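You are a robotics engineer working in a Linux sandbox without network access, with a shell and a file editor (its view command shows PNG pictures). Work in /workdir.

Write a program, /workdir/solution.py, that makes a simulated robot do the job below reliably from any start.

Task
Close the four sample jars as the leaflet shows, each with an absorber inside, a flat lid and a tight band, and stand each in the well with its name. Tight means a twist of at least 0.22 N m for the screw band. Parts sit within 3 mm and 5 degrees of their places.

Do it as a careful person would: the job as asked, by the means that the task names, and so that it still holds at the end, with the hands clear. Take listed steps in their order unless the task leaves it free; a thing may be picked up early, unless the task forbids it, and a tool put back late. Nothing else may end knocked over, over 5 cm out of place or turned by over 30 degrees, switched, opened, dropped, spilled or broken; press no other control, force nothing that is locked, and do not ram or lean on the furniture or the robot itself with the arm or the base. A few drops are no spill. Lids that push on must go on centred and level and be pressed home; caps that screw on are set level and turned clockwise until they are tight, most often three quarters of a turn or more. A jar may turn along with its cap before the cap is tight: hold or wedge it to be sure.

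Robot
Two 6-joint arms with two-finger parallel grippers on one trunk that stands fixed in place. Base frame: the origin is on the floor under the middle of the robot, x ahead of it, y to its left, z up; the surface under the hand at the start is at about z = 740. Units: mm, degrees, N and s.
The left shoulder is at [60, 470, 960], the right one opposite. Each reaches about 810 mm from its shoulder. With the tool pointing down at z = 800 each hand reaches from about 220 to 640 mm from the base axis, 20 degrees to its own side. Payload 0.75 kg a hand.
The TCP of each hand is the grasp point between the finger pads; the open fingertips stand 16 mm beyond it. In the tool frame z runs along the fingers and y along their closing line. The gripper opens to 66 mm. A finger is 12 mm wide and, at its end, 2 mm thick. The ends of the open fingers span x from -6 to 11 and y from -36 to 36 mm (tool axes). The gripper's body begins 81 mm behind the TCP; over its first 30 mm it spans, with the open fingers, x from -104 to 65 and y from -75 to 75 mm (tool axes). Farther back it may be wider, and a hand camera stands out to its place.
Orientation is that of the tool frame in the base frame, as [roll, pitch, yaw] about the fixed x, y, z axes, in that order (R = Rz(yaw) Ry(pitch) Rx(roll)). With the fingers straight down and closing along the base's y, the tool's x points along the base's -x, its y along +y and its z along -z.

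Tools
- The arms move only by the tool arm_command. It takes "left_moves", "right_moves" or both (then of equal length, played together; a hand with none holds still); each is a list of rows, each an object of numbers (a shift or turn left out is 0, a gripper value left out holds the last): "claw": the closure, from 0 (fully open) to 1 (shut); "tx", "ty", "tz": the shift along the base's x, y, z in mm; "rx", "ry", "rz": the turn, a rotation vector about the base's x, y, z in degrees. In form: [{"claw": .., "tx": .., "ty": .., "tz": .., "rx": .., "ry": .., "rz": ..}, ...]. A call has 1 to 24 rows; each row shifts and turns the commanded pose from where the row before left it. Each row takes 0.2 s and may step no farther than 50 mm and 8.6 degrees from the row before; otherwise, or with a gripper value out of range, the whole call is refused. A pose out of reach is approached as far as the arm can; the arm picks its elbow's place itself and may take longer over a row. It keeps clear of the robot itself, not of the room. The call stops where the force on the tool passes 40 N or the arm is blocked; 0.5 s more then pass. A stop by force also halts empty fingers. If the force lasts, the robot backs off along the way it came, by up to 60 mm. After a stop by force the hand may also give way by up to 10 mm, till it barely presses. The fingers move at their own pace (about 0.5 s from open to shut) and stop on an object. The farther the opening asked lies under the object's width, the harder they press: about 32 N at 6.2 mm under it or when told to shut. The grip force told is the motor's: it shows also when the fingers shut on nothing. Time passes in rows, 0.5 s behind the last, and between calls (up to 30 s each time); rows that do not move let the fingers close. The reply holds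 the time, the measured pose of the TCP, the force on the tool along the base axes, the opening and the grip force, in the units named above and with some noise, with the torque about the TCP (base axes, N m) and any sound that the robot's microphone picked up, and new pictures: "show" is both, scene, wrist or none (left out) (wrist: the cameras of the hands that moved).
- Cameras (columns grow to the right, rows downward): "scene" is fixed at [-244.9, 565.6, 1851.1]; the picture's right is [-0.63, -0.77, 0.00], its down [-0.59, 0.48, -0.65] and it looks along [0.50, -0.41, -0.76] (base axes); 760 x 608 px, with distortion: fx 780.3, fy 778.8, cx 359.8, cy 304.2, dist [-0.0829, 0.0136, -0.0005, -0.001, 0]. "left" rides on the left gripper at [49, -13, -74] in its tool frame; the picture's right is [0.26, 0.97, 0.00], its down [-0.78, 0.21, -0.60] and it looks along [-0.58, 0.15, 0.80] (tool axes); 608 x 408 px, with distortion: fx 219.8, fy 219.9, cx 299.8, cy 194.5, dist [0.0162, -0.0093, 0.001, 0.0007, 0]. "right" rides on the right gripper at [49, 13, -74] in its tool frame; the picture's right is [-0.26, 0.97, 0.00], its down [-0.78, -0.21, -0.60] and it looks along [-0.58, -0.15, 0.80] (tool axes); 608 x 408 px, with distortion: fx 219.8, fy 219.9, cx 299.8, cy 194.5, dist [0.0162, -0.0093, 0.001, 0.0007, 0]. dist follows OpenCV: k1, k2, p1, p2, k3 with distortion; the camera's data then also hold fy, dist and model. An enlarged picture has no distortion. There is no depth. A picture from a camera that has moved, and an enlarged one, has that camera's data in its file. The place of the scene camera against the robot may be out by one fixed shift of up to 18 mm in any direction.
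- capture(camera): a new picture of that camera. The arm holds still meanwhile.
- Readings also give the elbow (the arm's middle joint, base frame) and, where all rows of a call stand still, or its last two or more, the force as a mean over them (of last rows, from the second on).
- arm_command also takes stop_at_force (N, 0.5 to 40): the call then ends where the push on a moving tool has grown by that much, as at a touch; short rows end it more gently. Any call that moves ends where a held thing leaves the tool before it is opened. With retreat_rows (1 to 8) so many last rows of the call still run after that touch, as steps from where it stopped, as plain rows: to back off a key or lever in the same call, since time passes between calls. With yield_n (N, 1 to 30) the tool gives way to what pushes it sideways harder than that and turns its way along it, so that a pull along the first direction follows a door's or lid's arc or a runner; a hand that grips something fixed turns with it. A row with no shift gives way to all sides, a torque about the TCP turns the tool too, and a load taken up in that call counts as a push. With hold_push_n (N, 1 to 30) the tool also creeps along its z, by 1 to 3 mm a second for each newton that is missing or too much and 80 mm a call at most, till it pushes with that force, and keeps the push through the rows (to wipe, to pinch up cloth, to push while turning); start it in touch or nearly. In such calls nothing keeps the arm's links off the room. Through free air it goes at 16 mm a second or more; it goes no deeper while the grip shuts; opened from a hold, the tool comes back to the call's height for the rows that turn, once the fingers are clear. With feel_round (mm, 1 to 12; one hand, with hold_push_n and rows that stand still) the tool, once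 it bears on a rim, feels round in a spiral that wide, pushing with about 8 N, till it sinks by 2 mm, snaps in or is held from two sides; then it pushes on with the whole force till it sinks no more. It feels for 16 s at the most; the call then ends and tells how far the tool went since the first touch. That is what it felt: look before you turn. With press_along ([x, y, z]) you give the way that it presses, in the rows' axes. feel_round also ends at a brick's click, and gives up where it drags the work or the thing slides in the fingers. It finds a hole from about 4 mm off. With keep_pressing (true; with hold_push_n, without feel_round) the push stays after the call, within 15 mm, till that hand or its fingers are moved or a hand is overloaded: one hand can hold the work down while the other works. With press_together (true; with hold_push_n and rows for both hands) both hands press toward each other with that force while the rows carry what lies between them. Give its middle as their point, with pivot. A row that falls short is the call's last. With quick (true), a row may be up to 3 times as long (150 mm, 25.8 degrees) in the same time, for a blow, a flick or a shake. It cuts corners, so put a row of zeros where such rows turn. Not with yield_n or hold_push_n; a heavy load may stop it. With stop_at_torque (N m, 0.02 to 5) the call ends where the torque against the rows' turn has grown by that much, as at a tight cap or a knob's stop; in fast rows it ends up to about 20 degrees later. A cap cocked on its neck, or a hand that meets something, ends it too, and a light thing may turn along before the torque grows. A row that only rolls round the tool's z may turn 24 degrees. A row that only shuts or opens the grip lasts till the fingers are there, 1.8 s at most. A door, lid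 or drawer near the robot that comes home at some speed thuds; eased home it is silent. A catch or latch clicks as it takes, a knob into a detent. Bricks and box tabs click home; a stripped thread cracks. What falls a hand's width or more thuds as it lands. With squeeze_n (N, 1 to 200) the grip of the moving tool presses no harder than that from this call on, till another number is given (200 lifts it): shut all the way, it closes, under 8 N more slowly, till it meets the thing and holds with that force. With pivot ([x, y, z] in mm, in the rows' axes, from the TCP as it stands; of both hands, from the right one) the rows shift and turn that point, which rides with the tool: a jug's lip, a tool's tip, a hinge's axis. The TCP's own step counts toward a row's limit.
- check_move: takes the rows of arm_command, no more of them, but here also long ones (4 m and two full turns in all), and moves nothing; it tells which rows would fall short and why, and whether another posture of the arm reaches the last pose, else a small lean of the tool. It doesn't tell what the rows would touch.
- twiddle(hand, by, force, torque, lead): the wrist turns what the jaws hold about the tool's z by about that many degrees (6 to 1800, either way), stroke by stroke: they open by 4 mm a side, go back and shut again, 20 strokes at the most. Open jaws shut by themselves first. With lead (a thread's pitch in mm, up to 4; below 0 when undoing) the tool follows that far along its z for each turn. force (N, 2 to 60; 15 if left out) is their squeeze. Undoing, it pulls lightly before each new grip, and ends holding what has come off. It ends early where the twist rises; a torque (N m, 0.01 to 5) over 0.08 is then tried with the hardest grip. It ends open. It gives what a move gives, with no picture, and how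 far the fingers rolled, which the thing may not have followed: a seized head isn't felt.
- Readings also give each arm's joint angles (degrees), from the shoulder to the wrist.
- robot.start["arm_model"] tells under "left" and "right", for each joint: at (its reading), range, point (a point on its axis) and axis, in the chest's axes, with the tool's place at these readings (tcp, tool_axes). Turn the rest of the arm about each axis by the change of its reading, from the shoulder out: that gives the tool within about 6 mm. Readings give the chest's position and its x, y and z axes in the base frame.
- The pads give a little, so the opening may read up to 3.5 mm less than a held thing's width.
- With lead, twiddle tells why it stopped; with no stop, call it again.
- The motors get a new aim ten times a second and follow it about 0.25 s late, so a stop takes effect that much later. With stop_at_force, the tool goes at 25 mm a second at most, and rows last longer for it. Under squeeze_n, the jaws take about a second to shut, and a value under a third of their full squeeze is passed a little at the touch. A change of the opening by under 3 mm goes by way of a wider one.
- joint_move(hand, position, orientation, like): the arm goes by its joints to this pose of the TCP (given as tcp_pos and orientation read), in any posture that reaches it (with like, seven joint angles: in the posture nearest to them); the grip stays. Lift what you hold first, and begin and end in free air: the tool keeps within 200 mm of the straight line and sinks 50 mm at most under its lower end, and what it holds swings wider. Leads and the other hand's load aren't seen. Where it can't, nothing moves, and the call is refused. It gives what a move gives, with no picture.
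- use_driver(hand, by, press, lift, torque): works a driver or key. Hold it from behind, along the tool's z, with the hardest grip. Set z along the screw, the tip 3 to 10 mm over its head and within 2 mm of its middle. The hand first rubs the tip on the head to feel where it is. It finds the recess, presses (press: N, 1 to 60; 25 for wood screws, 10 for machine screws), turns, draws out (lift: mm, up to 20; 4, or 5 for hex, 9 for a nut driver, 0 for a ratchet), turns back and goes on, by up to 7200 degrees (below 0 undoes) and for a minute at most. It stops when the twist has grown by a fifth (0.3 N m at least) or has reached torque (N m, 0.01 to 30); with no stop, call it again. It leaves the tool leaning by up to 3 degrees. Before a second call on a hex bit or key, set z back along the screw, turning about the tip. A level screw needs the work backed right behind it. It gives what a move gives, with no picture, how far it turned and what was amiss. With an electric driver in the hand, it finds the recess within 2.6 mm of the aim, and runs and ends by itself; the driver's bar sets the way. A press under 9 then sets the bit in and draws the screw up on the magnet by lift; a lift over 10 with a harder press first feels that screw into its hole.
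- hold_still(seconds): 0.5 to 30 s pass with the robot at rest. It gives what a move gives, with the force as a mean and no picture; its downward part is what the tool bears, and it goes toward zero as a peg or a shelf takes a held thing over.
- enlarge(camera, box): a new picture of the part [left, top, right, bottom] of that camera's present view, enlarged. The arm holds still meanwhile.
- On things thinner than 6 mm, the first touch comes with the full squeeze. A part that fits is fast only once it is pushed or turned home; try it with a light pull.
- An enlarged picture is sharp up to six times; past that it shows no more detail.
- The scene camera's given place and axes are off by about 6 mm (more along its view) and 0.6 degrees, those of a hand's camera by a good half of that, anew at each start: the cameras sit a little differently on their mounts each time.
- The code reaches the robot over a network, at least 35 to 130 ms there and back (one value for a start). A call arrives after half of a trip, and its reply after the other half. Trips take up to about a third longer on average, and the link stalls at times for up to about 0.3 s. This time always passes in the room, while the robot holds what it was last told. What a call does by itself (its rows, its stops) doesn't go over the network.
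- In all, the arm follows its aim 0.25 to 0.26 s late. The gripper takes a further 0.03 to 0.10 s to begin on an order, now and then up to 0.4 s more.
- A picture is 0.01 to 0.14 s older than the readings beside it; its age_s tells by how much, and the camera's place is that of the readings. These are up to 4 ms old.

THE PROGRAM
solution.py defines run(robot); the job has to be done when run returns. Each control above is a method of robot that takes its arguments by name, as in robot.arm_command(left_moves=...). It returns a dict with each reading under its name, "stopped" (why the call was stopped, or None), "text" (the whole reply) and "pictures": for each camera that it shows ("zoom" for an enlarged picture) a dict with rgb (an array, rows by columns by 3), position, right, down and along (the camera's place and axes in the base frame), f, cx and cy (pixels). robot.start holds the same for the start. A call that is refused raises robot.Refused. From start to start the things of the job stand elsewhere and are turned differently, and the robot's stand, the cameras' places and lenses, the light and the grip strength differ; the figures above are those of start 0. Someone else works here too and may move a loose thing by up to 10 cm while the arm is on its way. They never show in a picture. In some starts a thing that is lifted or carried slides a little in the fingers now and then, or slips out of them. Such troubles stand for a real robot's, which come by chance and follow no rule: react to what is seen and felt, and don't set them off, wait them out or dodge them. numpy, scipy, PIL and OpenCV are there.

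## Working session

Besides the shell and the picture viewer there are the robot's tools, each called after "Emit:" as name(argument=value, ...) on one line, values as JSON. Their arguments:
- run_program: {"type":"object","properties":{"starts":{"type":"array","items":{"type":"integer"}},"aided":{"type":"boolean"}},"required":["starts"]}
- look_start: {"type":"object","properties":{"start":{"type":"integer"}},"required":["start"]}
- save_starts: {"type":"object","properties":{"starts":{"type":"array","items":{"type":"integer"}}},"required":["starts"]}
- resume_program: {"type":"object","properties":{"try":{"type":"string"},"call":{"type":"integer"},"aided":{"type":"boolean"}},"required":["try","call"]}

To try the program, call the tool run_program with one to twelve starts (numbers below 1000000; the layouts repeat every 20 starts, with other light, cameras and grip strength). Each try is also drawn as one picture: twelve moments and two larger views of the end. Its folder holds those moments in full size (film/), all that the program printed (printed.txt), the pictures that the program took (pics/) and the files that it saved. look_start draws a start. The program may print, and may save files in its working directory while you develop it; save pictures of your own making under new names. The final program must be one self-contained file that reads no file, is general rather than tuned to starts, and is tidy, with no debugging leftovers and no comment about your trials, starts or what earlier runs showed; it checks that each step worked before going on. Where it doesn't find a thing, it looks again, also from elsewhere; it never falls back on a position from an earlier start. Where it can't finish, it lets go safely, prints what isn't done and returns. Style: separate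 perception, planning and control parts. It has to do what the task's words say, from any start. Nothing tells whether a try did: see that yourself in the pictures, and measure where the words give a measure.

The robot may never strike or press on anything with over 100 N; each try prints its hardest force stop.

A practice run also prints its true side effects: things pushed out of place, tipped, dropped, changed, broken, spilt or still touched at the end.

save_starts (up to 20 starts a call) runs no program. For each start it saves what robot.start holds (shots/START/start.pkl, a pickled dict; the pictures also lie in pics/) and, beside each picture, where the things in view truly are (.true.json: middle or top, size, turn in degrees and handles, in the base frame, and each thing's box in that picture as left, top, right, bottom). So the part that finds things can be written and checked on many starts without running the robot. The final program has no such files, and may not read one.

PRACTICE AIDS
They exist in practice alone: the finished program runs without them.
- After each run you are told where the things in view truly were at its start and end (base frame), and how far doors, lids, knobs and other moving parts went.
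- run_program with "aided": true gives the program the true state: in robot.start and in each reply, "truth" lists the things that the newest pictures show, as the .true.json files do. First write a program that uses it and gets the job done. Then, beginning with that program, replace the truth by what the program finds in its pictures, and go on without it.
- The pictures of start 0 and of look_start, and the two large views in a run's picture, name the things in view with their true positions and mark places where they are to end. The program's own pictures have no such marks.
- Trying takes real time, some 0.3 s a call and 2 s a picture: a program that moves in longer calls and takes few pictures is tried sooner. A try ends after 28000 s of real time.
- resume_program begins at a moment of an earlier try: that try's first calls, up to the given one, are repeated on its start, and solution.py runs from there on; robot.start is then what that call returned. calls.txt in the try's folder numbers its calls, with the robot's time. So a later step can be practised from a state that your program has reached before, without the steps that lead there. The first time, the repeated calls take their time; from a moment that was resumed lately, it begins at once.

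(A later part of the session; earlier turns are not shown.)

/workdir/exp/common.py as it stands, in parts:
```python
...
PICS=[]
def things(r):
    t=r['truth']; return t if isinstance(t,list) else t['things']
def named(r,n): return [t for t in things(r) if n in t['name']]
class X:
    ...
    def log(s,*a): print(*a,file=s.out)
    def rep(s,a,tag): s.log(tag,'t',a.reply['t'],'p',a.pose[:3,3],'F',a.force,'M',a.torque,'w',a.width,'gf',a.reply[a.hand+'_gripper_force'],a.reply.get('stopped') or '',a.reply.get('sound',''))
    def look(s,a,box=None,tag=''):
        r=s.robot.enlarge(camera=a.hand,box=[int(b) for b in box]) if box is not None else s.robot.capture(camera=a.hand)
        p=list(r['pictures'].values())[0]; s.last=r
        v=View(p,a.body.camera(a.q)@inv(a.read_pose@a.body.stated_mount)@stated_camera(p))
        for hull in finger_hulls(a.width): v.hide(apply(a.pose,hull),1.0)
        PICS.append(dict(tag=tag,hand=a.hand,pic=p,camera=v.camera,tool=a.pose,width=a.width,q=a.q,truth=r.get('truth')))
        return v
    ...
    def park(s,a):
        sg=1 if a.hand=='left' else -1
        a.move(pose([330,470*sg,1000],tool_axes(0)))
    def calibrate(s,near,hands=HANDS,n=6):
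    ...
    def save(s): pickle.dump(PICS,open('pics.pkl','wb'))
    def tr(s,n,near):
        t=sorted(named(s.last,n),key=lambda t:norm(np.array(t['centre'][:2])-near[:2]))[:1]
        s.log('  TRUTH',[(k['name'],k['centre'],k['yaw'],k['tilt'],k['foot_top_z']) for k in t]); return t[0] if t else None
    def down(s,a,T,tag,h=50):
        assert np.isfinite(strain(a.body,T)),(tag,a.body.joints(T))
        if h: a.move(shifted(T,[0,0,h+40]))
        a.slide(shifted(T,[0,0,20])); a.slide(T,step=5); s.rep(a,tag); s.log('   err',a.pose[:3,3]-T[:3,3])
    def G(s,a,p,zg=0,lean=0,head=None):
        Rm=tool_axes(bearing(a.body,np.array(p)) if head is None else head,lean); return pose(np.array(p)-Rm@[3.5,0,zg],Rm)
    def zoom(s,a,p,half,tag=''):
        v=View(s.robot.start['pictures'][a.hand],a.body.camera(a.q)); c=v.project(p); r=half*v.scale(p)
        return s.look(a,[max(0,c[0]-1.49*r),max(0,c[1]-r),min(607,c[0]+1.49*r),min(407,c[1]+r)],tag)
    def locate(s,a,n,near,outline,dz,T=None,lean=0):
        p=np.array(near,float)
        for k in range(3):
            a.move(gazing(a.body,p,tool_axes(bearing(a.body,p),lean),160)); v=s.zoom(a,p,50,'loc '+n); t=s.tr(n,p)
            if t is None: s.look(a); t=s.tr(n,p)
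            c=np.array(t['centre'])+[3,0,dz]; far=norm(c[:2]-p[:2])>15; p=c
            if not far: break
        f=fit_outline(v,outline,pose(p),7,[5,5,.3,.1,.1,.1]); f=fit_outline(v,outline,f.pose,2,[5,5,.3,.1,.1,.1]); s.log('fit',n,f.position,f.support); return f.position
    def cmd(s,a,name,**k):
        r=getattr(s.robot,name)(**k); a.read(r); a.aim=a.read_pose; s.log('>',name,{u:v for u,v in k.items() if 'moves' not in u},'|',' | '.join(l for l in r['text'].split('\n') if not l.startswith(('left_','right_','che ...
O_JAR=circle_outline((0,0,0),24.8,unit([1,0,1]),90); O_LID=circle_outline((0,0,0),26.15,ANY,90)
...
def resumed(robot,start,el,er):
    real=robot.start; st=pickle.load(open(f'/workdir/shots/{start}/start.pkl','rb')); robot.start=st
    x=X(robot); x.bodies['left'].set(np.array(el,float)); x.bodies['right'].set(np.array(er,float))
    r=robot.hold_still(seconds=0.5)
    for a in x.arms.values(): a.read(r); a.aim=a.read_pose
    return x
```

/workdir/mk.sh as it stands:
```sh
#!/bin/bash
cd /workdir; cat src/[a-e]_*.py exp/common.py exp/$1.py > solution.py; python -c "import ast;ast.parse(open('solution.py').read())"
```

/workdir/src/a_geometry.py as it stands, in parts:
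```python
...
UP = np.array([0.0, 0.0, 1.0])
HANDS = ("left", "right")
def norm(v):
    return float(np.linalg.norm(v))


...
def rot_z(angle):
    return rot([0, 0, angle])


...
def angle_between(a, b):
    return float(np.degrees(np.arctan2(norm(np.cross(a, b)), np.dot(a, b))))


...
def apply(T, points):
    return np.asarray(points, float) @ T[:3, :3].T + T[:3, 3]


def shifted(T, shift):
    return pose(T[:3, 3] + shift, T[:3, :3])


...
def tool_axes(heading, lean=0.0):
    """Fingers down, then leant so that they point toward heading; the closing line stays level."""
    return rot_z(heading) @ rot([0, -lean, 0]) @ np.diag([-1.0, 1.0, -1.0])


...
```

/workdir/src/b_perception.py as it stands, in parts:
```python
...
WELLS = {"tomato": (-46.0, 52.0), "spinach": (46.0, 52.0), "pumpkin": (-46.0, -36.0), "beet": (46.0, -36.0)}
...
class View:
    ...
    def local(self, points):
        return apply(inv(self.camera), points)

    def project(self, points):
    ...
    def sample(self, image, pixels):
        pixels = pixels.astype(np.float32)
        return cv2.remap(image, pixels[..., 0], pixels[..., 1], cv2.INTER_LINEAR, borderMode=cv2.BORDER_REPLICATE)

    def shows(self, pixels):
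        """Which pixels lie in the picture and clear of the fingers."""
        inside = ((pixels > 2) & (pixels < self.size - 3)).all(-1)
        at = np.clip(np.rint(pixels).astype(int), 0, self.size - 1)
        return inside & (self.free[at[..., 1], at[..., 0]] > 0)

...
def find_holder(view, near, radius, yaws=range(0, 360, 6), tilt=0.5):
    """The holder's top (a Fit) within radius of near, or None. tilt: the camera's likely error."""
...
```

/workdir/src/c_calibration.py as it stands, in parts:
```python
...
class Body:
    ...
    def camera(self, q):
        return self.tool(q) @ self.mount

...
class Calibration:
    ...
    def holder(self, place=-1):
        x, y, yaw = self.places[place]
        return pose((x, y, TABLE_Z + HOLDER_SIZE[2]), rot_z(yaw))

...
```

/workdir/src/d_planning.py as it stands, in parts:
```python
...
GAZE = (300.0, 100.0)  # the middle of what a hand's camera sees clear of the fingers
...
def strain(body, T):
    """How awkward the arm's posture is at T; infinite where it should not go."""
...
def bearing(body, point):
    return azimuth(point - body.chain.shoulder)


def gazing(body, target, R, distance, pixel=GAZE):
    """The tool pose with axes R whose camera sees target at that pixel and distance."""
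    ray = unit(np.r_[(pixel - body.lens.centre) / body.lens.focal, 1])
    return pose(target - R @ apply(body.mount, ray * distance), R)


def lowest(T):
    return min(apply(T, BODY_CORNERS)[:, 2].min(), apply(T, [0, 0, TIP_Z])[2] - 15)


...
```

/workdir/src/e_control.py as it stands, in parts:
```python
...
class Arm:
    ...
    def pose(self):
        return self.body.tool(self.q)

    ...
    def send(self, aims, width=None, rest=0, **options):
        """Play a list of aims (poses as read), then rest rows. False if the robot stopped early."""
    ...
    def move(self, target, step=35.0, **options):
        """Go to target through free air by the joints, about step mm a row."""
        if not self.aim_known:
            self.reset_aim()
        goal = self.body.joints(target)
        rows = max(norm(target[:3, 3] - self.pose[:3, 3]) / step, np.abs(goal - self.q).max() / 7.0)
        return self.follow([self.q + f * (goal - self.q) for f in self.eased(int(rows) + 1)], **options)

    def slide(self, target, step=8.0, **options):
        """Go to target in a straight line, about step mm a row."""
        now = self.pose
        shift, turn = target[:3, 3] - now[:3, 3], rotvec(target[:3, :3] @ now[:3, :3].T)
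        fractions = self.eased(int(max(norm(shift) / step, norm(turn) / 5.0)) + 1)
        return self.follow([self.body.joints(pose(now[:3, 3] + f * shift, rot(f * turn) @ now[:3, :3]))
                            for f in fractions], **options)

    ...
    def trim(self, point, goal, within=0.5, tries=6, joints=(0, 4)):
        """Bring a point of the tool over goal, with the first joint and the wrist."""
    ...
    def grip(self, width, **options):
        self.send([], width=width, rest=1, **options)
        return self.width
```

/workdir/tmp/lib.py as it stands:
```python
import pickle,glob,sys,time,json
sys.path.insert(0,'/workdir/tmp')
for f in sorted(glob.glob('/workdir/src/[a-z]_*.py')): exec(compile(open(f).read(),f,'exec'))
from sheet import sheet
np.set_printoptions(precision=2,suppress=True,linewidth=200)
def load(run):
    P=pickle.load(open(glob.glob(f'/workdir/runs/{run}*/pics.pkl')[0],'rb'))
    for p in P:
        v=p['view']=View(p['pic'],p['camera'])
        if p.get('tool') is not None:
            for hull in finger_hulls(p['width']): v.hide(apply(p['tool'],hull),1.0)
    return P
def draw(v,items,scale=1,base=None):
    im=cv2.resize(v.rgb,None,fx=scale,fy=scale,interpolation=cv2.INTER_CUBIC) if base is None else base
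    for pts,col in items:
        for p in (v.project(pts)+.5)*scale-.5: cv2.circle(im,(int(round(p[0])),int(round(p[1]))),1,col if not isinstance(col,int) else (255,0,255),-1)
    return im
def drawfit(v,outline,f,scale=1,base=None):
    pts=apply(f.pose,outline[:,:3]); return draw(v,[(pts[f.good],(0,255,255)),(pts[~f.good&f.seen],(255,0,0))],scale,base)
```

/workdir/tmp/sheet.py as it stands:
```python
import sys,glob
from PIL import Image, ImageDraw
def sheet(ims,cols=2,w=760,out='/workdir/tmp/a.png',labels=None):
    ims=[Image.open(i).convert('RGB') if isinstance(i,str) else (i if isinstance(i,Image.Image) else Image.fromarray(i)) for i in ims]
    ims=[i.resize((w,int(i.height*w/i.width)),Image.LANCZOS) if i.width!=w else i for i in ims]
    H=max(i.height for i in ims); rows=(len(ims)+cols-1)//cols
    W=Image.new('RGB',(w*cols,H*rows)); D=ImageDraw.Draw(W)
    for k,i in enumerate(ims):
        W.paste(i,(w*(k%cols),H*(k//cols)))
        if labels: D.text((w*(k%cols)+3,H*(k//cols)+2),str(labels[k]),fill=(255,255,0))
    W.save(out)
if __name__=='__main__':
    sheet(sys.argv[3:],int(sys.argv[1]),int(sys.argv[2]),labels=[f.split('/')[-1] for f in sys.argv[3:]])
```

```bash
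cd /workdir; cat > exp/e20.py <<'E'
def run(robot):
    (el,er),Hd=pickle.load(open('/workdir/runs/024_start16/cal.pkl','rb'))
    x=resumed(robot,16,el,er)
    try: go(x,robot)
    finally: x.save()
def go(x,robot):
    L,R=x.arms['left'],x.arms['right']; G,down,tr=x.G,x.down,x.tr
    p=np.array([399,68,766.]); L.move(gazing(L.body,p,tool_axes(bearing(L.body,p),0),230)); v=x.look(L,tag='holder'); f=find_holder(v,p,30,[-96,-90,-84],.5); Hd=f.pose; x.log(f.position,f.support); tr('holder',p)
    w=apply(Hd,[*WELLS['beet'],0]); w[2]=766
    p=x.locate(L,'beet',(308,423,772),O_JAR,3,lean=-10)
    T=G(L,(p[0],p[1],740+46)); down(L,T,'at jar',0); L.grip(0); x.rep(L,'grip')
    L.slide(shifted(T,[0,0,90]),step=15); x.zoom(L,p+[0,0,90],45,'jar held'); x.look(L,tag='jar held'); tr('beet',p); x.log(L.pose[:3,3])
    for off in [(0,0),(1.5,0),(0,2.5),(-2.5,0),(0,-3.5),(3.5,3.5)]:
        T=G(L,(w[0]+off[0],w[1]+off[1],766+46+5)); x.log('OFF',off); down(L,T,'over well',20); x.log(L.trim(np.zeros(3),T[:3,3],0.5)); x.look(L,tag='over'); t=tr('beet',w); h=tr('holder',w)
        x.log('   true offset',np.array(t['centre'])-apply(pose(h['centre'],rot_z(h['yaw'])),[*WELLS['beet'],0]))
        for dz in(8,16):
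            L.slide(shifted(T,[0,0,-dz]),step=3,learn=False); x.log(' in',dz,L.pose[:3,3]-T[:3,3],L.force)
        if L.pose[2,3]>T[2,3]-9:
            x.cmd(L,'arm_command',left_moves=[{'tz':0}]*4,hold_push_n=8,feel_round=5); x.log(L.pose[:3,3]-T[:3,3])
        x.look(L,tag='in'); tr('beet',w); tr('holder',w)
        L.send([shifted(L.aim,[0,0,k]) for k in(5,10,20,30,45)],rest=1); L.aim_known=False
    x.park(L)
E
./mk.sh e20
```

```text
(no output)
```

Emit:
resume_program(try="024_start16", call=59, aided=true)

```text
start 16: the program ran to its end; ended at 277 s after 87 calls; force stops 0; side effects: sj jar3 is still touched; picture: runs/025_start16/film.png
truly, at the start (base frame, mm): jar holder middle [507.0, 38.0, 753.0], turned -91.0 degrees; tomato jar middle [431.0, 208.0, 776.0], turned 158.0 degrees; small absorber sachet middle [586.0, 439.0, 760.0], turned -90.0 degrees; flat lid middle [443.0, -166.0, 766.0], turned -75.0 degrees; spinach jar middle [511.0, 497.0, 777.0], turned -140.0 degrees; small absorber sachet middle [586.0, 383.0, 760.0], turned -90.0 degrees; flat lid middle [529.0, -143.0, 766.0], turned -75.0 degrees; pumpkin jar middle [669.0, 380.0, 769.0], turned -60.0 degrees; small absorber sachet middle [586.0, 327.0, 760.0], turned -90.0 degrees; flat lid middle [553.0, -228.0, 766.0], turned -75.0 degrees; beet jar middle [308.0, 423.0, 769.0], turned -168.0 degrees; small absorber sachet middle [586.0, 271.0, 760.0], turned -90.0 degrees; flat lid middle [577.0, -314.0, 766.0], turned -75.0 degrees; screw band middle [347.0, -258.0, 762.0], turned -86.0 degrees; screw band middle [317.0, -114.0, 747.0], turned -40.0 degrees; screw band middle [320.0, -365.0, 747.0], turned 38.0 degrees
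truly, at the end (base frame, mm): jar holder middle [397.0, 70.0, 753.0], turned -95.0 degrees; tomato jar middle [431.0, 208.0, 776.0], turned 158.0 degrees; small absorber sachet middle [586.0, 439.0, 760.0], turned -90.0 degrees; flat lid middle [443.0, -166.0, 766.0], turned -75.0 degrees; spinach jar middle [511.0, 497.0, 777.0], turned -140.0 degrees; flat lid middle [529.0, -143.0, 766.0], turned -75.0 degrees; pumpkin jar middle [669.0, 380.0, 769.0], turned -60.0 degrees; small absorber sachet middle [586.0, 327.0, 760.0], turned -90.0 degrees; flat lid middle [553.0, -228.0, 766.0], turned -75.0 degrees; beet jar middle [327.0, 467.0, 985.0], turned -157.0 degrees; small absorber sachet middle [586.0, 271.0, 760.0], turned -90.0 degrees; flat lid middle [577.0, -314.0, 766.0], turned -75.0 degrees; screw band middle [347.0, -258.0, 762.0], turned -86.0 degrees; screw band middle [317.0, -114.0, 747.0], turned -40.0 degrees; screw band middle [320.0, -365.0, 747.0], turned 38.0 degrees; screw band middle [444.0, -432.0, 747.0], turned -133.0 degrees
```

```bash
cd /workdir; cat runs/025_start16/o.txt | cut -c1-330 | sed "s/\.0,/,/g; s/\.0)/)/g"
```

```text
[400.61  67.69 767.67] 0.9732142857142857
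  TRUTH [('jar holder', [399, 62, 753.0], -91, 0, [740, 766.0])]
  TRUTH [('beet jar', [308, 423, 769.0], -168, 0, [740, 798.0])]
fit beet [306.08 428.33 772.21] 0.6444444444444445
at jar t 126.0 p [308.25 427.58 785.45] F [ 2.6 -2.7  5.8] M [0.06 0.35 0.04] w 65.9 gf 0.2  
   err [-1.28 -0.17 -0.55]
grip t 127.4 p [308.44 428.07 784.95] F [ 3.8 -1.  12.1] M [0.3  0.31 0.09] w 54.8 gf 33.4  
  TRUTH [('beet jar', [308, 425, 859.0], -168, 0, [830, 888.0])]
[308.79 428.31 875.47]
OFF (0, 0)
over well t 138.1 p [367.61  17.85 818.07] F [ 2.8 -5.5  5.1] M [0.33 0.15 0.  ] w 54.8 gf 32.4  
   err [ 1.57 -1.38  1.07]
0.2959140074813695
  TRUTH [('beet jar', [362, 17, 799.0], 146, 0, [770, 829.0])]
  TRUTH [('jar holder', [399, 62, 753.0], -91, 0, [740, 766.0])]
   true offset [-0.2   0.36 46.  ]
 in 8 [ 0.65 -1.35 -6.63] [ 5.6 -8.1  9.3]
 in 16 [ 0.95 -1.25 -7.03] [-2.9  3.6 15.8]
> arm_command {'hold_push_n': 8, 'feel_round': 5} | left joints allow a turn about the tool's z of: [170, -170.0] | the left tool went since the first touch: [-0.7, 0.7, -14.0] | stopped in row 4 (left hand): it sank and bears again, or is held from two sides; the commanded pose is now the measured one
arm_command t 154.2 p [366.03  18.83 796.16] F [ 1.2 -1.4  0.5] M [-0.13 -0.09 -0.04] w 54.8 gf 33.3 stopped in row 4 (left hand): it sank and bears again, or is held from two sides; the commanded pose is now the measured one 
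[ -0.    -0.4  -20.84]
  TRUTH [('beet jar', [362, 16, 780.0], 146, 1, [750, 809.0])]
  TRUTH [('jar holder', [399, 62, 753.0], -91, 0, [740, 766.0])]
OFF (1.5, 0)
over well t 162.7 p [367.    18.05 816.27] F [-2.   2.2  3.3] M [ 0.18  0.1  -0.05] w 54.8 gf 32.9  
   err [-0.54 -1.18 -0.73]
0.3540549785014992
  TRUTH [('beet jar', [363, 17, 800.0], 146, 1, [770, 829.0])]
  TRUTH [('jar holder', [397, 65, 753.0], -92, 0, [740, 766.0])]
   true offset [ 3.58 -3.28 47.  ]
 in 8 [ 0.62  0.05 -6.02] [ 2.2 -4.3  9. ]
 in 16 [ 1.13 -0.94 -6.04] [-3.1  5.7 13.7]
> arm_command {'hold_push_n': 8, 'feel_round': 5} | left joints allow a turn about the tool's z of: [170, -180.0] | the left tool went since the first touch: [-4.1, 2.9, -4.4]
arm_command t 185.7 p [364.61  21.13 806.56] F [-15.4  24.7  12.3] M [-0.07 -0.04  0.01] w 54.8 gf 33.4  
[ -2.93   1.9  -10.44]
  TRUTH [('beet jar', [361, 18, 791.0], 143, 12, [755, 827.0])]
  TRUTH [('jar holder', [398, 62, 753.0], -92, 0, [740, 766.0])]
OFF (0, 2.5)
over well t 194.3 p [367.25  21.34 817.9 ] F [ 3.1 -4.9  4.3] M [ 0.31  0.17 -0.04] w 54.8 gf 33.5  
   err [ 1.21 -0.4   0.9 ]
0.49466042732624316
  TRUTH [('beet jar', [362, 19, 801.0], 147, 11, [766, 836.0])]
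  TRUTH [('jar holder', [398, 62, 753.0], -92, 0, [740, 766.0])]
   true offset [ 1.58  1.72 48.  ]
 in 8 [-0.   -0.78 -7.11] [ 2.1 -4.   3.5]
 in 16 [-0.8  -1.98 -9.73] [  5.7 -10.7  14. ]
  TRUTH [('beet jar', [361, 16, 792.0], 147, 11, [757, 828.0])]
  TRUTH [('jar holder', [398, 62, 753.0], -92, 0, [740, 766.0])]
OFF (-2.5, 0)
over well t 210.5 p [364.1   18.81 817.19] F [ 2.8 -4.3  4.7] M [ 0.3   0.17 -0.02] w 54.8 gf 33.1  
   err [ 0.58 -0.42  0.19]
0.17840307895086915
  TRUTH [('beet jar', [360, 16, 802.0], 146, 11, [767, 837.0])]
  TRUTH [('jar holder', [399, 63, 753.0], -92, 0, [740, 766.0])]
   true offset [-1.42 -2.28 49.  ]
 in 8 [ 0.05 -0.19 -7.01] [ 3.7 -4.6  4.3]
 in 16 [ 2.65 -0.35 -9.03] [ 3.2 -1.6 12. ]
  TRUTH [('beet jar', [362, 16, 793.0], 146, 11, [758, 828.0])]
  TRUTH [('jar holder', [399, 63, 753.0], -92, 0, [740, 766.0])]
OFF (0, -3.5)
over well t 223.3 p [365.85  15.04 816.97] F [ 0.9 -1.   5. ] M [0.3 0.2 0. ] w 54.8 gf 33.2  
   err [-0.18 -0.68 -0.03]
0.2743554410727506
  TRUTH [('beet jar', [362, 12, 801.0], 147, 11, [766, 836.0])]
  TRUTH [('jar holder', [399, 63, 753.0], -92, 0, [740, 766.0])]
   true offset [ 0.58 -6.28 48.  ]
 in 8 [ 1.19 -0.23 -6.93] [ 2.3 -4.4  6.8]
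 in 16 [ 2.29 -0.62 -7.25] [ 5.6 -3.8 16.1]
> arm_command {'hold_push_n': 8, 'feel_round': 5} | left joints allow a turn about the tool's z of: [180, -170.0] | the left tool went since the first touch: [6, -3.2, -1.2]
arm_command t 246.3 p [374.45  11.9  808.57] F [ 16.2 -19.3  10.1] M [ 0.14  0.11 -0.03] w 54.7 gf 33.2  
[ 8.43 -3.83 -8.43]
  TRUTH [('beet jar', [370, 10, 795.0], 151, 2, [765, 825.0])]
  TRUTH [('jar holder', [398, 63, 753.0], -92, 0, [740, 766.0])]
OFF (3.5, 3.5)
over well t 255.0 p [370.12  22.67 817.3 ] F [ 2.8 -3.9  3.9] M [ 0.24  0.2  -0.01] w 54.7 gf 33.2  
   err [ 0.56 -0.07  0.3 ]
0.3729302214840307
  TRUTH [('beet jar', [365, 20, 802.0], 148, 1, [772, 831.0])]
  TRUTH [('jar holder', [398, 63, 753.0], -92, 0, [740, 766.0])]
   true offset [ 4.58  1.72 49.  ]
 in 8 [-0.77  0.35 -8.6 ] [-2.   0.8  6.2]
 in 16 [ 0.14 -0.54 -8.52] [-3.   0.9 14.6]
> arm_command {'hold_push_n': 8, 'feel_round': 5} | left joints allow a turn about the tool's z of: [170, -170.0] | the left tool went since the first touch: [-3.1, 3.6, -15.4] | stopped in row 4 (left hand): it sank and bears again, or is held from two sides; the commanded pose is now the measured one
arm_command t 270.8 p [366.56  25.57 792.92] F [-5.2  7.7  0.2] M [-0.16 -0.32 -0.03] w 54.7 gf 32.6 stopped in row 4 (left hand): it sank and bears again, or is held from two sides; the commanded pose is now the measured one 
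[ -3.     2.82 -24.08]
  TRUTH [('beet jar', [361, 23, 780.0], 146, 1, [750, 809.0])]
  TRUTH [('jar holder', [399, 66, 753.0], -93, 0, [740, 766.0])]
```

```bash
cd /workdir/tmp; python - <<'E'
from lib import *
P=load('025'); print([(i,p['tag']) for i,p in enumerate(P)])
sheet([P[i]['view'].rgb for i in (0,1,2,3,4,7)],2,700)
E
```

```text
[(0, 'holder'), (1, 'loc beet'), (2, 'jar held'), (3, 'jar held'), (4, 'over'), (5, 'in'), (6, 'over'), (7, 'in'), (8, 'over'), (9, 'in'), (10, 'over'), (11, 'in'), (12, 'over'), (13, 'in'), (14, 'over'), (15, 'in')]
```

View /workdir/tmp/a.png

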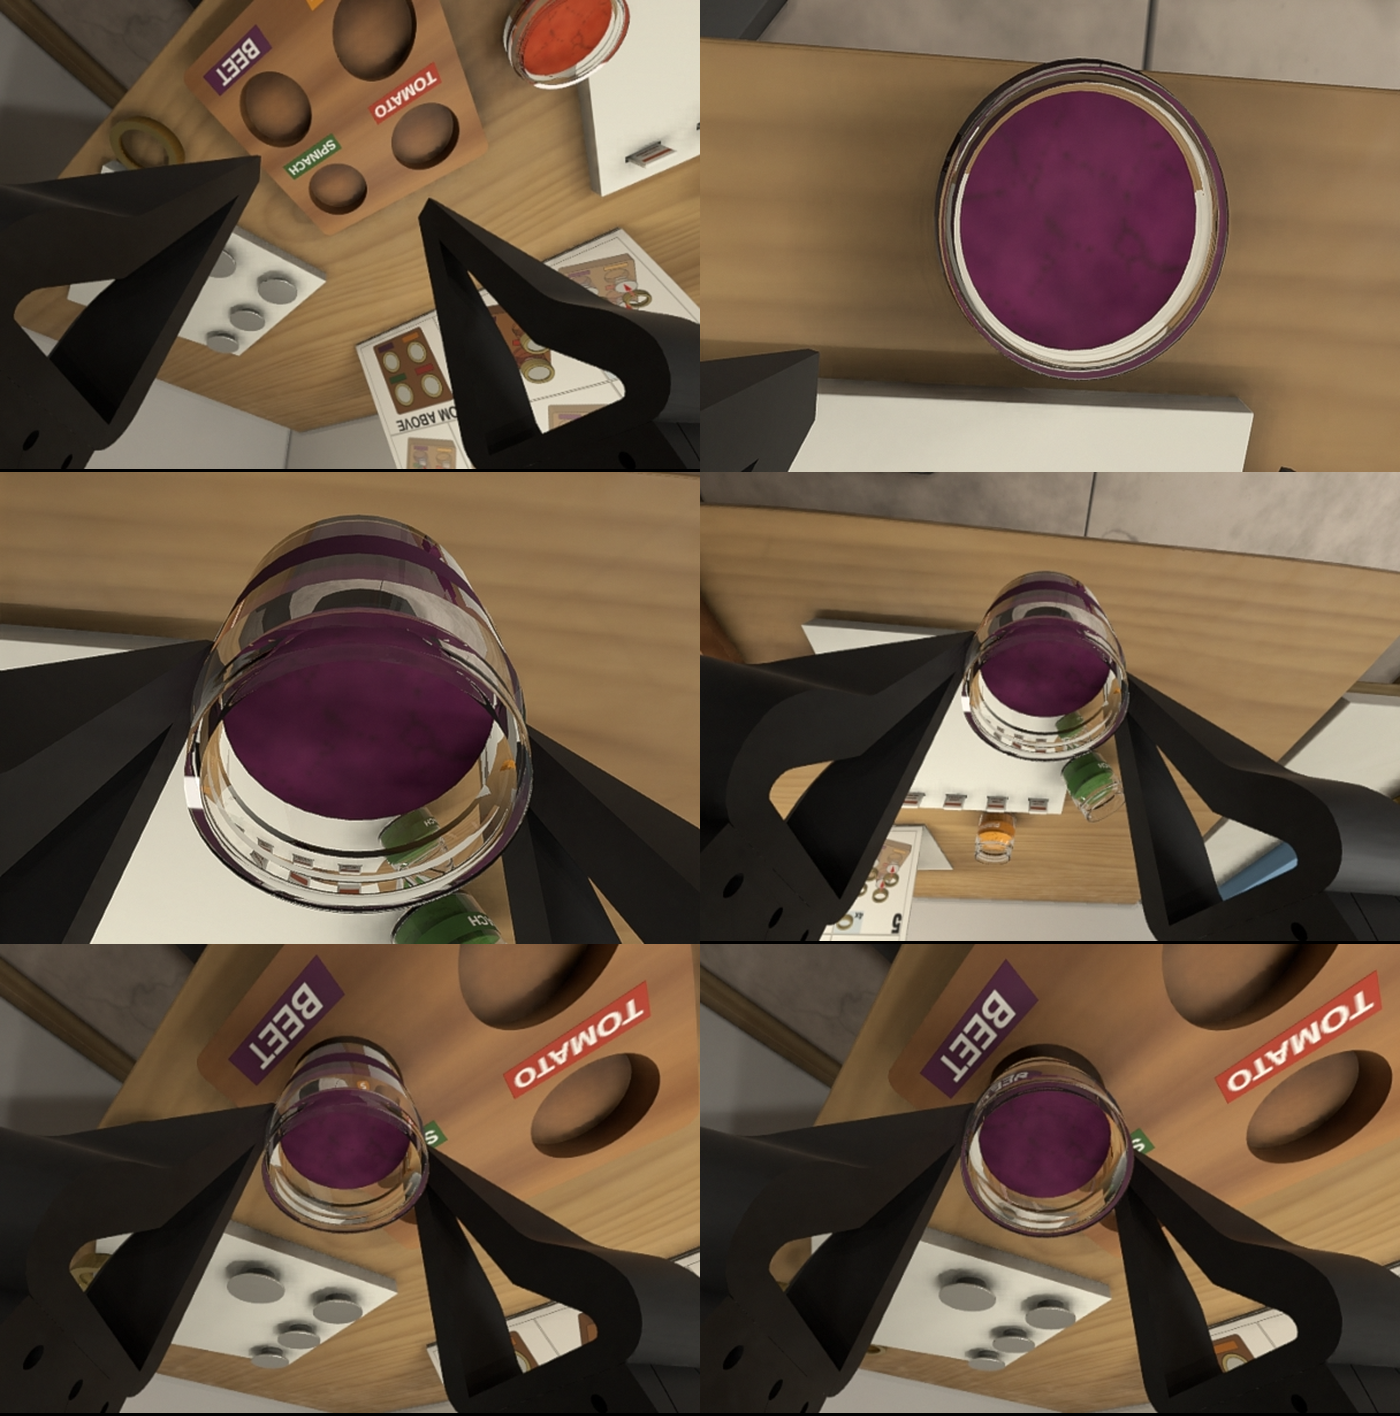

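```bash
cd /workdir; cat > exp/e21.py <<'E'
def viewpoint(body,target,distance,direction=UP,headings=None,pixel=GAZE):
    best=None
    for heading in (bearing(body,target)+np.arange(-135,136,22.5) if headings is None else headings):
        for lean in range(-40,41,8):
            T=gazing(body,target,tool_axes(heading,lean),distance,pixel)
            off=angle_between(apply(T,body.mount[:3,3])-target,direction)
            if (best is not None and (off/10)**2>best[0]) or lowest(T)<812: continue
            c=(off/10)**2+strain(body,T)
            if np.isfinite(c) and (best is None or c<best[0]): best=(c,T,off)
    return best
def run(robot):
    x=X(robot)
    try: go(x,robot)
    finally: x.save(); pickle.dump(([x.bodies[h].errors for h in HANDS],x.cal.holder()),open('cal.pkl','wb'))
def go(x,robot):
    import glob,json
    L,R=x.arms['left'],x.arms['right']
    x.park(L); x.park(R); p=np.array([480,70,766.]); L.move(viewpoint(L.body,p,340)[1]); v=x.look(L,tag='overview'); f=find_holder(v,p,130,tilt=4); x.log('overview',f and (f.position,f.support))
    Hd=x.calibrate(f.position if f else np.array(named(x.last,'holder')[0]['centre']))
    for a,ts in((L,[(290,410),(440,410),(600,410),(610,90),(310,90)]),(R,[(290,-290),(440,-290),(600,-290)])):
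        seen={}
        for t in ts:
            sg=1 if a is L else -1
            c,T,off=viewpoint(a.body,np.r_[t,750.],340,headings=[-15*sg],pixel=(300,80)); a.move(T); x.look(a,tag='survey'); x.log('survey',t,off,a.q)
        for p in PICS:
            if p['tag'] in('survey','cal'):
                for k in things(p): seen[tuple(k['centre'])]=k
        n=0
        for k in sorted(seen.values(),key=lambda k:k['centre'][1]):
            if 'holder' in k['name'] or (('band' in k['name'] or 'lid' in k['name'])!=(a is R)): continue
            if 'sachet' in k['name'] or 'lid' in k['name']:
                n+=1
                if n%2: continue
            p=np.array(k['centre'])+[3,-3,3]; b=viewpoint(a.body,p,170)
            if b is None: x.log('no view',k); continue
            a.move(shifted(b[1],[0,0,30])); a.move(b[1]); x.zoom(a,p,52,'close '+k['name']); x.log(k['name'],k['centre'],k['tilt'],'off',round(b[2]),a.q.round(),a.reply['stopped'] or '')
        x.park(a)
E
./mk.sh e21
```

```text
(no output)
```

Emit:
run_program(starts=[22,32,33,24,25,38], aided=true)

```text
start 22: the program ran to its end; ended at 171 s after 91 calls; force stops 0; side effects: none; picture: runs/026_start22/film.png
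truly, at the start (base frame, mm): jar holder middle [473.0, 66.0, 753.0], turned 91.0 degrees; tomato jar middle [461.0, 210.0, 776.0], turned -142.0 degrees; small absorber sachet middle [586.0, 439.0, 760.0], turned -90.0 degrees; flat lid middle [492.0, -154.0, 766.0], turned -88.0 degrees; spinach jar middle [524.0, 375.0, 784.0], turned -136.0 degrees; small absorber sachet middle [586.0, 383.0, 760.0], turned -90.0 degrees; flat lid middle [581.0, -151.0, 766.0], turned -88.0 degrees; pumpkin jar middle [666.0, 388.0, 769.0], turned 124.0 degrees; small absorber sachet middle [586.0, 327.0, 760.0], turned -90.0 degrees; beet jar middle [316.0, 362.0, 769.0], turned -5.0 degrees; small absorber sachet middle [586.0, 271.0, 760.0], turned -90.0 degrees; flat lid middle [586.0, -329.0, 766.0], turned -88.0 degrees; screw band middle [395.0, -115.0, 762.0], turned -108.0 degrees; screw band middle [454.0, -378.0, 762.0], turned -94.0 degrees; screw band middle [308.0, -263.0, 747.0], turned 6.0 degrees; screw band middle [502.0, -252.0, 762.0], turned -101.0 degrees
truly, at the end (base frame, mm): jar holder middle [473.0, 66.0, 753.0], turned 91.0 degrees; tomato jar middle [461.0, 210.0, 776.0], turned -142.0 degrees; flat lid middle [492.0, -154.0, 766.0], turned -88.0 degrees; spinach jar middle [524.0, 375.0, 784.0], turned -136.0 degrees; flat lid middle [581.0, -151.0, 766.0], turned -88.0 degrees; pumpkin jar middle [666.0, 388.0, 769.0], turned 124.0 degrees; small absorber sachet middle [586.0, 327.0, 760.0], turned -90.0 degrees; flat lid middle [583.0, -240.0, 766.0], turned -88.0 degrees; beet jar middle [316.0, 362.0, 769.0], turned -5.0 degrees; small absorber sachet middle [586.0, 271.0, 760.0], turned -90.0 degrees; flat lid middle [586.0, -329.0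, 766.0], turned -88.0 degrees; screw band middle [395.0, -115.0, 762.0], turned -108.0 degrees; screw band middle [454.0, -378.0, 762.0], turned -94.0 degrees; screw band middle [308.0, -263.0, 747.0], turned 6.0 degrees; screw band middle [502.0, -252.0, 762.0], turned -101.0 degrees; jar board middle [486.0, 355.0, 747.0], turned -90.0 degrees

start 32: the program ran to its end; ended at 164 s after 91 calls; force stops 0; side effects: none; picture: runs/026_start32/film.png
truly, at the start (base frame, mm): jar holder middle [420.0, 35.0, 753.0], turned 93.0 degrees; tomato jar middle [399.0, 178.0, 776.0], turned -22.0 degrees; small absorber sachet middle [474.0, 423.0, 760.0], turned -80.0 degrees; flat lid middle [401.0, -173.0, 766.0], turned -86.0 degrees; spinach jar middle [303.0, 320.0, 784.0], turned -133.0 degrees; small absorber sachet middle [483.0, 368.0, 760.0], turned -80.0 degrees; flat lid middle [490.0, -166.0, 766.0], turned -86.0 degrees; pumpkin jar middle [240.0, 58.0, 769.0], turned -78.0 degrees; small absorber sachet middle [493.0, 313.0, 760.0], turned -80.0 degrees; flat lid middle [497.0, -255.0, 766.0], turned -86.0 degrees; beet jar middle [285.0, 213.0, 784.0], turned 41.0 degrees; small absorber sachet middle [502.0, 258.0, 760.0], turned -80.0 degrees; flat lid middle [504.0, -343.0, 766.0], turned -86.0 degrees; screw band middle [409.0, -243.0, 762.0], turned -89.0 degrees; screw band middle [291.0, -303.0, 762.0], turned 116.0 degrees; screw band middle [428.0, -373.0, 762.0], turned 23.0 degrees
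truly, at the end (base frame, mm): jar holder middle [420.0, 35.0, 753.0], turned 93.0 degrees; tomato jar middle [399.0, 178.0, 776.0], turned -22.0 degrees; small absorber sachet middle [474.0, 423.0, 760.0], turned -80.0 degrees; flat lid middle [401.0, -173.0, 766.0], turned -86.0 degrees; spinach jar middle [303.0, 320.0, 784.0], turned -133.0 degrees; small absorber sachet middle [483.0, 368.0, 760.0], turned -80.0 degrees; flat lid middle [490.0, -166.0, 766.0], turned -86.0 degrees; pumpkin jar middle [240.0, 58.0, 769.0], turned -78.0 degrees; small absorber sachet middle [493.0, 313.0, 760.0], turned -80.0 degrees; flat lid middle [497.0, -255.0, 766.0], turned -86.0 degrees; beet jar middle [285.0, 213.0, 784.0], turned 41.0 degrees; flat lid middle [504.0, -343.0, 766.0], turned -86.0 degrees; screw band middle [409.0, -243.0, 762.0], turned -89.0 degrees; screw band middle [291.0, -303.0, 762.0], turned 116.0 degrees; screw band middle [428.0, -373.0, 762.0], turned 23.0 degrees; screw band middle [588.0, -342.0, 747.0], turned 73.0 degrees

start 33: the program ran to its end; ended at 178 s after 94 calls; force stops 0; side effects: none; picture: runs/026_start33/film.png
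truly, at the start (base frame, mm): jar holder middle [548.0, 32.0, 753.0], turned -83.0 degrees; tomato jar middle [669.0, 313.0, 769.0], turned 149.0 degrees; small absorber sachet middle [565.0, 410.0, 760.0], turned -93.0 degrees; flat lid middle [490.0, -188.0, 766.0], turned -88.0 degrees; spinach jar middle [466.0, 449.0, 784.0], turned -63.0 degrees; small absorber sachet middle [562.0, 354.0, 760.0], turned -93.0 degrees; flat lid middle [579.0, -184.0, 766.0], turned -88.0 degrees; pumpkin jar middle [417.0, 321.0, 784.0], turned -53.0 degrees; small absorber sachet middle [560.0, 298.0, 760.0], turned -93.0 degrees; flat lid middle [582.0, -273.0, 766.0], turned -88.0 degrees; beet jar middle [308.0, 196.0, 776.0], turned 124.0 degrees; small absorber sachet middle [557.0, 242.0, 760.0], turned -93.0 degrees; flat lid middle [585.0, -362.0, 766.0], turned -88.0 degrees; screw band middle [393.0, -149.0, 762.0], turned -153.0 degrees; screw band middle [354.0, -47.0, 747.0], turned -21.0 degrees; screw band middle [348.0, -364.0, 757.0], turned -141.0 degrees
truly, at the end (base frame, mm): jar holder middle [548.0, 32.0, 753.0], turned -83.0 degrees; tomato jar middle [669.0, 313.0, 769.0], turned 149.0 degrees; small absorber sachet middle [565.0, 410.0, 760.0], turned -93.0 degrees; flat lid middle [490.0, -188.0, 766.0], turned -88.0 degrees; spinach jar middle [466.0, 449.0, 784.0], turned -63.0 degrees; small absorber sachet middle [562.0, 354.0, 760.0], turned -93.0 degrees; flat lid middle [579.0, -184.0, 766.0], turned -88.0 degrees; pumpkin jar middle [417.0, 321.0, 784.0], turned -53.0 degrees; small absorber sachet middle [560.0, 298.0, 760.0], turned -93.0 degrees; flat lid middle [582.0, -273.0, 766.0], turned -88.0 degrees; beet jar middle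 [308.0, 196.0, 776.0], turned 124.0 degrees; small absorber sachet middle [557.0, 242.0, 760.0], turned -93.0 degrees; flat lid middle [585.0, -362.0, 766.0], turned -88.0 degrees; screw band middle [393.0, -149.0, 762.0], turned -153.0 degrees; screw band middle [354.0, -47.0, 747.0], turned -21.0 degrees; screw band middle [348.0, -364.0, 757.0], turned -141.0 degrees

start 24: the program ran to its end; ended at 177 s after 94 calls; force stops 0; side effects: none; picture: runs/026_start24/film.png
truly, at the start (base frame, mm): jar holder middle [548.0, 75.0, 753.0], turned -86.0 degrees; tomato jar middle [452.0, 342.0, 784.0], turned -174.0 degrees; small absorber sachet middle [613.0, 415.0, 760.0], turned -104.0 degrees; flat lid middle [434.0, -117.0, 766.0], turned -83.0 degrees; spinach jar middle [491.0, 511.0, 776.0], turned 76.0 degrees; small absorber sachet middle [599.0, 361.0, 760.0], turned -104.0 degrees; flat lid middle [523.0, -107.0, 766.0], turned -83.0 degrees; pumpkin jar middle [453.0, 218.0, 776.0], turned -90.0 degrees; small absorber sachet middle [585.0, 307.0, 760.0], turned -104.0 degrees; flat lid middle [533.0, -195.0, 766.0], turned -83.0 degrees; beet jar middle [345.0, 254.0, 778.0], turned -21.0 degrees; small absorber sachet middle [572.0, 252.0, 760.0], turned -104.0 degrees; flat lid middle [544.0, -283.0, 766.0], turned -83.0 degrees; screw band middle [666.0, -288.0, 747.0], turned 157.0 degrees; screw band middle [384.0, 59.0, 747.0], turned -109.0 degrees; screw band middle [442.0, -286.0, 762.0], turned 157.0 degrees
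truly, at the end (base frame, mm): jar holder middle [548.0, 75.0, 753.0], turned -86.0 degrees; tomato jar middle [452.0, 342.0, 784.0], turned -174.0 degrees; small absorber sachet middle [613.0, 415.0, 760.0], turned -104.0 degrees; flat lid middle [434.0, -117.0, 766.0], turned -83.0 degrees; spinach jar middle [491.0, 511.0, 776.0], turned 76.0 degrees; small absorber sachet middle [599.0, 361.0, 760.0], turned -104.0 degrees; flat lid middle [523.0, -107.0, 766.0], turned -83.0 degrees; pumpkin jar middle [453.0, 218.0, 776.0], turned -90.0 degrees; small absorber sachet middle [585.0, 307.0, 760.0], turned -104.0 degrees; flat lid middle [533.0, -195.0, 766.0], turned -83.0 degrees; beet jar middle [345.0, 254.0, 778.0], turned -21.0 degrees; small absorber sachet middle [572.0, 252.0, 760.0], turned -104.0 degrees; flat lid middle [544.0, -283.0, 766.0], turned -83.0 degrees; screw band middle [666.0, -288.0, 747.0], turned 157.0 degrees; screw band middle [384.0, 59.0, 747.0], turned -109.0 degrees; screw band middle [442.0, -286.0, 762.0], turned 157.0 degrees

start 25: the program ran to its end; ended at 180 s after 94 calls; force stops 0; side effects: none; picture: runs/026_start25/film.png
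truly, at the start (base frame, mm): jar holder middle [536.0, 60.0, 753.0], turned -82.0 degrees; tomato jar middle [324.0, 123.0, 769.0], turned 172.0 degrees; small absorber sachet middle [590.0, 441.0, 760.0], turned -100.0 degrees; flat lid middle [486.0, -136.0, 766.0], turned -90.0 degrees; spinach jar middle [399.0, 238.0, 769.0], turned 176.0 degrees; small absorber sachet middle [581.0, 386.0, 760.0], turned -100.0 degrees; flat lid middle [575.0, -136.0, 766.0], turned -90.0 degrees; pumpkin jar middle [655.0, 409.0, 769.0], turned -81.0 degrees; small absorber sachet middle [571.0, 331.0, 760.0], turned -100.0 degrees; flat lid middle [575.0, -225.0, 766.0], turned -90.0 degrees; beet jar middle [365.0, 442.0, 784.0], turned 47.0 degrees; small absorber sachet middle [561.0, 276.0, 760.0], turned -100.0 degrees; flat lid middle [575.0, -314.0, 766.0], turned -90.0 degrees; screw band middle [394.0, -409.0, 747.0], turned -101.0 degrees; screw band middle [342.0, -16.0, 747.0], turned 148.0 degrees; screw band middle [309.0, -214.0, 747.0], turned -8.0 degrees
truly, at the end (base frame, mm): jar holder middle [536.0, 60.0, 753.0], turned -82.0 degrees; tomato jar middle [324.0, 123.0, 769.0], turned 172.0 degrees; small absorber sachet middle [590.0, 441.0, 760.0], turned -100.0 degrees; flat lid middle [486.0, -136.0, 766.0], turned -90.0 degrees; spinach jar middle [338.0, 223.0, 769.0], turned 175.0 degrees; small absorber sachet middle [581.0, 386.0, 760.0], turned -100.0 degrees; flat lid middle [575.0, -136.0, 766.0], turned -90.0 degrees; pumpkin jar middle [655.0, 409.0, 769.0], turned -81.0 degrees; small absorber sachet middle [571.0, 331.0, 760.0], turned -100.0 degrees; flat lid middle [575.0, -225.0, 766.0], turned -90.0 degrees; beet jar middle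 [365.0, 442.0, 784.0], turned 47.0 degrees; small absorber sachet middle [561.0, 276.0, 760.0], turned -100.0 degrees; flat lid middle [575.0, -314.0, 766.0], turned -90.0 degrees; screw band middle [394.0, -409.0, 747.0], turned -101.0 degrees; screw band middle [342.0, -16.0, 747.0], turned 148.0 degrees; screw band middle [309.0, -214.0, 747.0], turned -8.0 degrees

start 38: the program ran to its end; ended at 163 s after 90 calls; force stops 0; side effects: none; picture: runs/026_start38/film.png
truly, at the start (base frame, mm): jar holder middle [496.0, 18.0, 753.0], turned 8.0 degrees; tomato jar middle [485.0, 498.0, 769.0], turned 47.0 degrees; small absorber sachet middle [493.0, 421.0, 760.0], turned -77.0 degrees; flat lid middle [432.0, -203.0, 766.0], turned -100.0 degrees; spinach jar middle [314.0, 148.0, 777.0], turned -130.0 degrees; small absorber sachet middle [506.0, 367.0, 760.0], turned -77.0 degrees; flat lid middle [519.0, -218.0, 766.0], turned -100.0 degrees; pumpkin jar middle [334.0, -10.0, 769.0], turned -99.0 degrees; small absorber sachet middle [518.0, 312.0, 760.0], turned -77.0 degrees; flat lid middle [504.0, -306.0, 766.0], turned -100.0 degrees; beet jar middle [395.0, 361.0, 784.0], turned -52.0 degrees; small absorber sachet middle [530.0, 258.0, 760.0], turned -77.0 degrees; flat lid middle [488.0, -394.0, 766.0], turned -100.0 degrees; screw band middle [345.0, -157.0, 762.0], turned 34.0 degrees; screw band middle [299.0, -268.0, 762.0], turned 153.0 degrees; screw band middle [289.0, -382.0, 762.0], turned 171.0 degrees
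truly, at the end (base frame, mm): jar holder middle [496.0, 18.0, 753.0], turned 8.0 degrees; tomato jar middle [485.0, 498.0, 769.0], turned 47.0 degrees; small absorber sachet middle [493.0, 421.0, 760.0], turned -77.0 degrees; flat lid middle [432.0, -203.0, 766.0], turned -100.0 degrees; spinach jar middle [314.0, 148.0, 777.0], turned -130.0 degrees; small absorber sachet middle [506.0, 367.0, 760.0], turned -77.0 degrees; flat lid middle [519.0, -218.0, 766.0], turned -100.0 degrees; pumpkin jar middle [334.0, -10.0, 769.0], turned -99.0 degrees; small absorber sachet middle [518.0, 312.0, 760.0], turned -77.0 degrees; flat lid middle [504.0, -306.0, 766.0], turned -100.0 degrees; beet jar middle [395.0, 361.0, 784.0], turned -52.0 degrees; small absorber sachet middle [530.0, 258.0, 760.0], turned -77.0 degrees; flat lid middle [488.0, -394.0, 766.0], turned -100.0 degrees; screw band middle [345.0, -157.0, 762.0], turned 34.0 degrees; screw band middle [299.0, -268.0, 762.0], turned 153.0 degrees; screw band middle [289.0, -382.0, 762.0], turned 171.0 degrees
```

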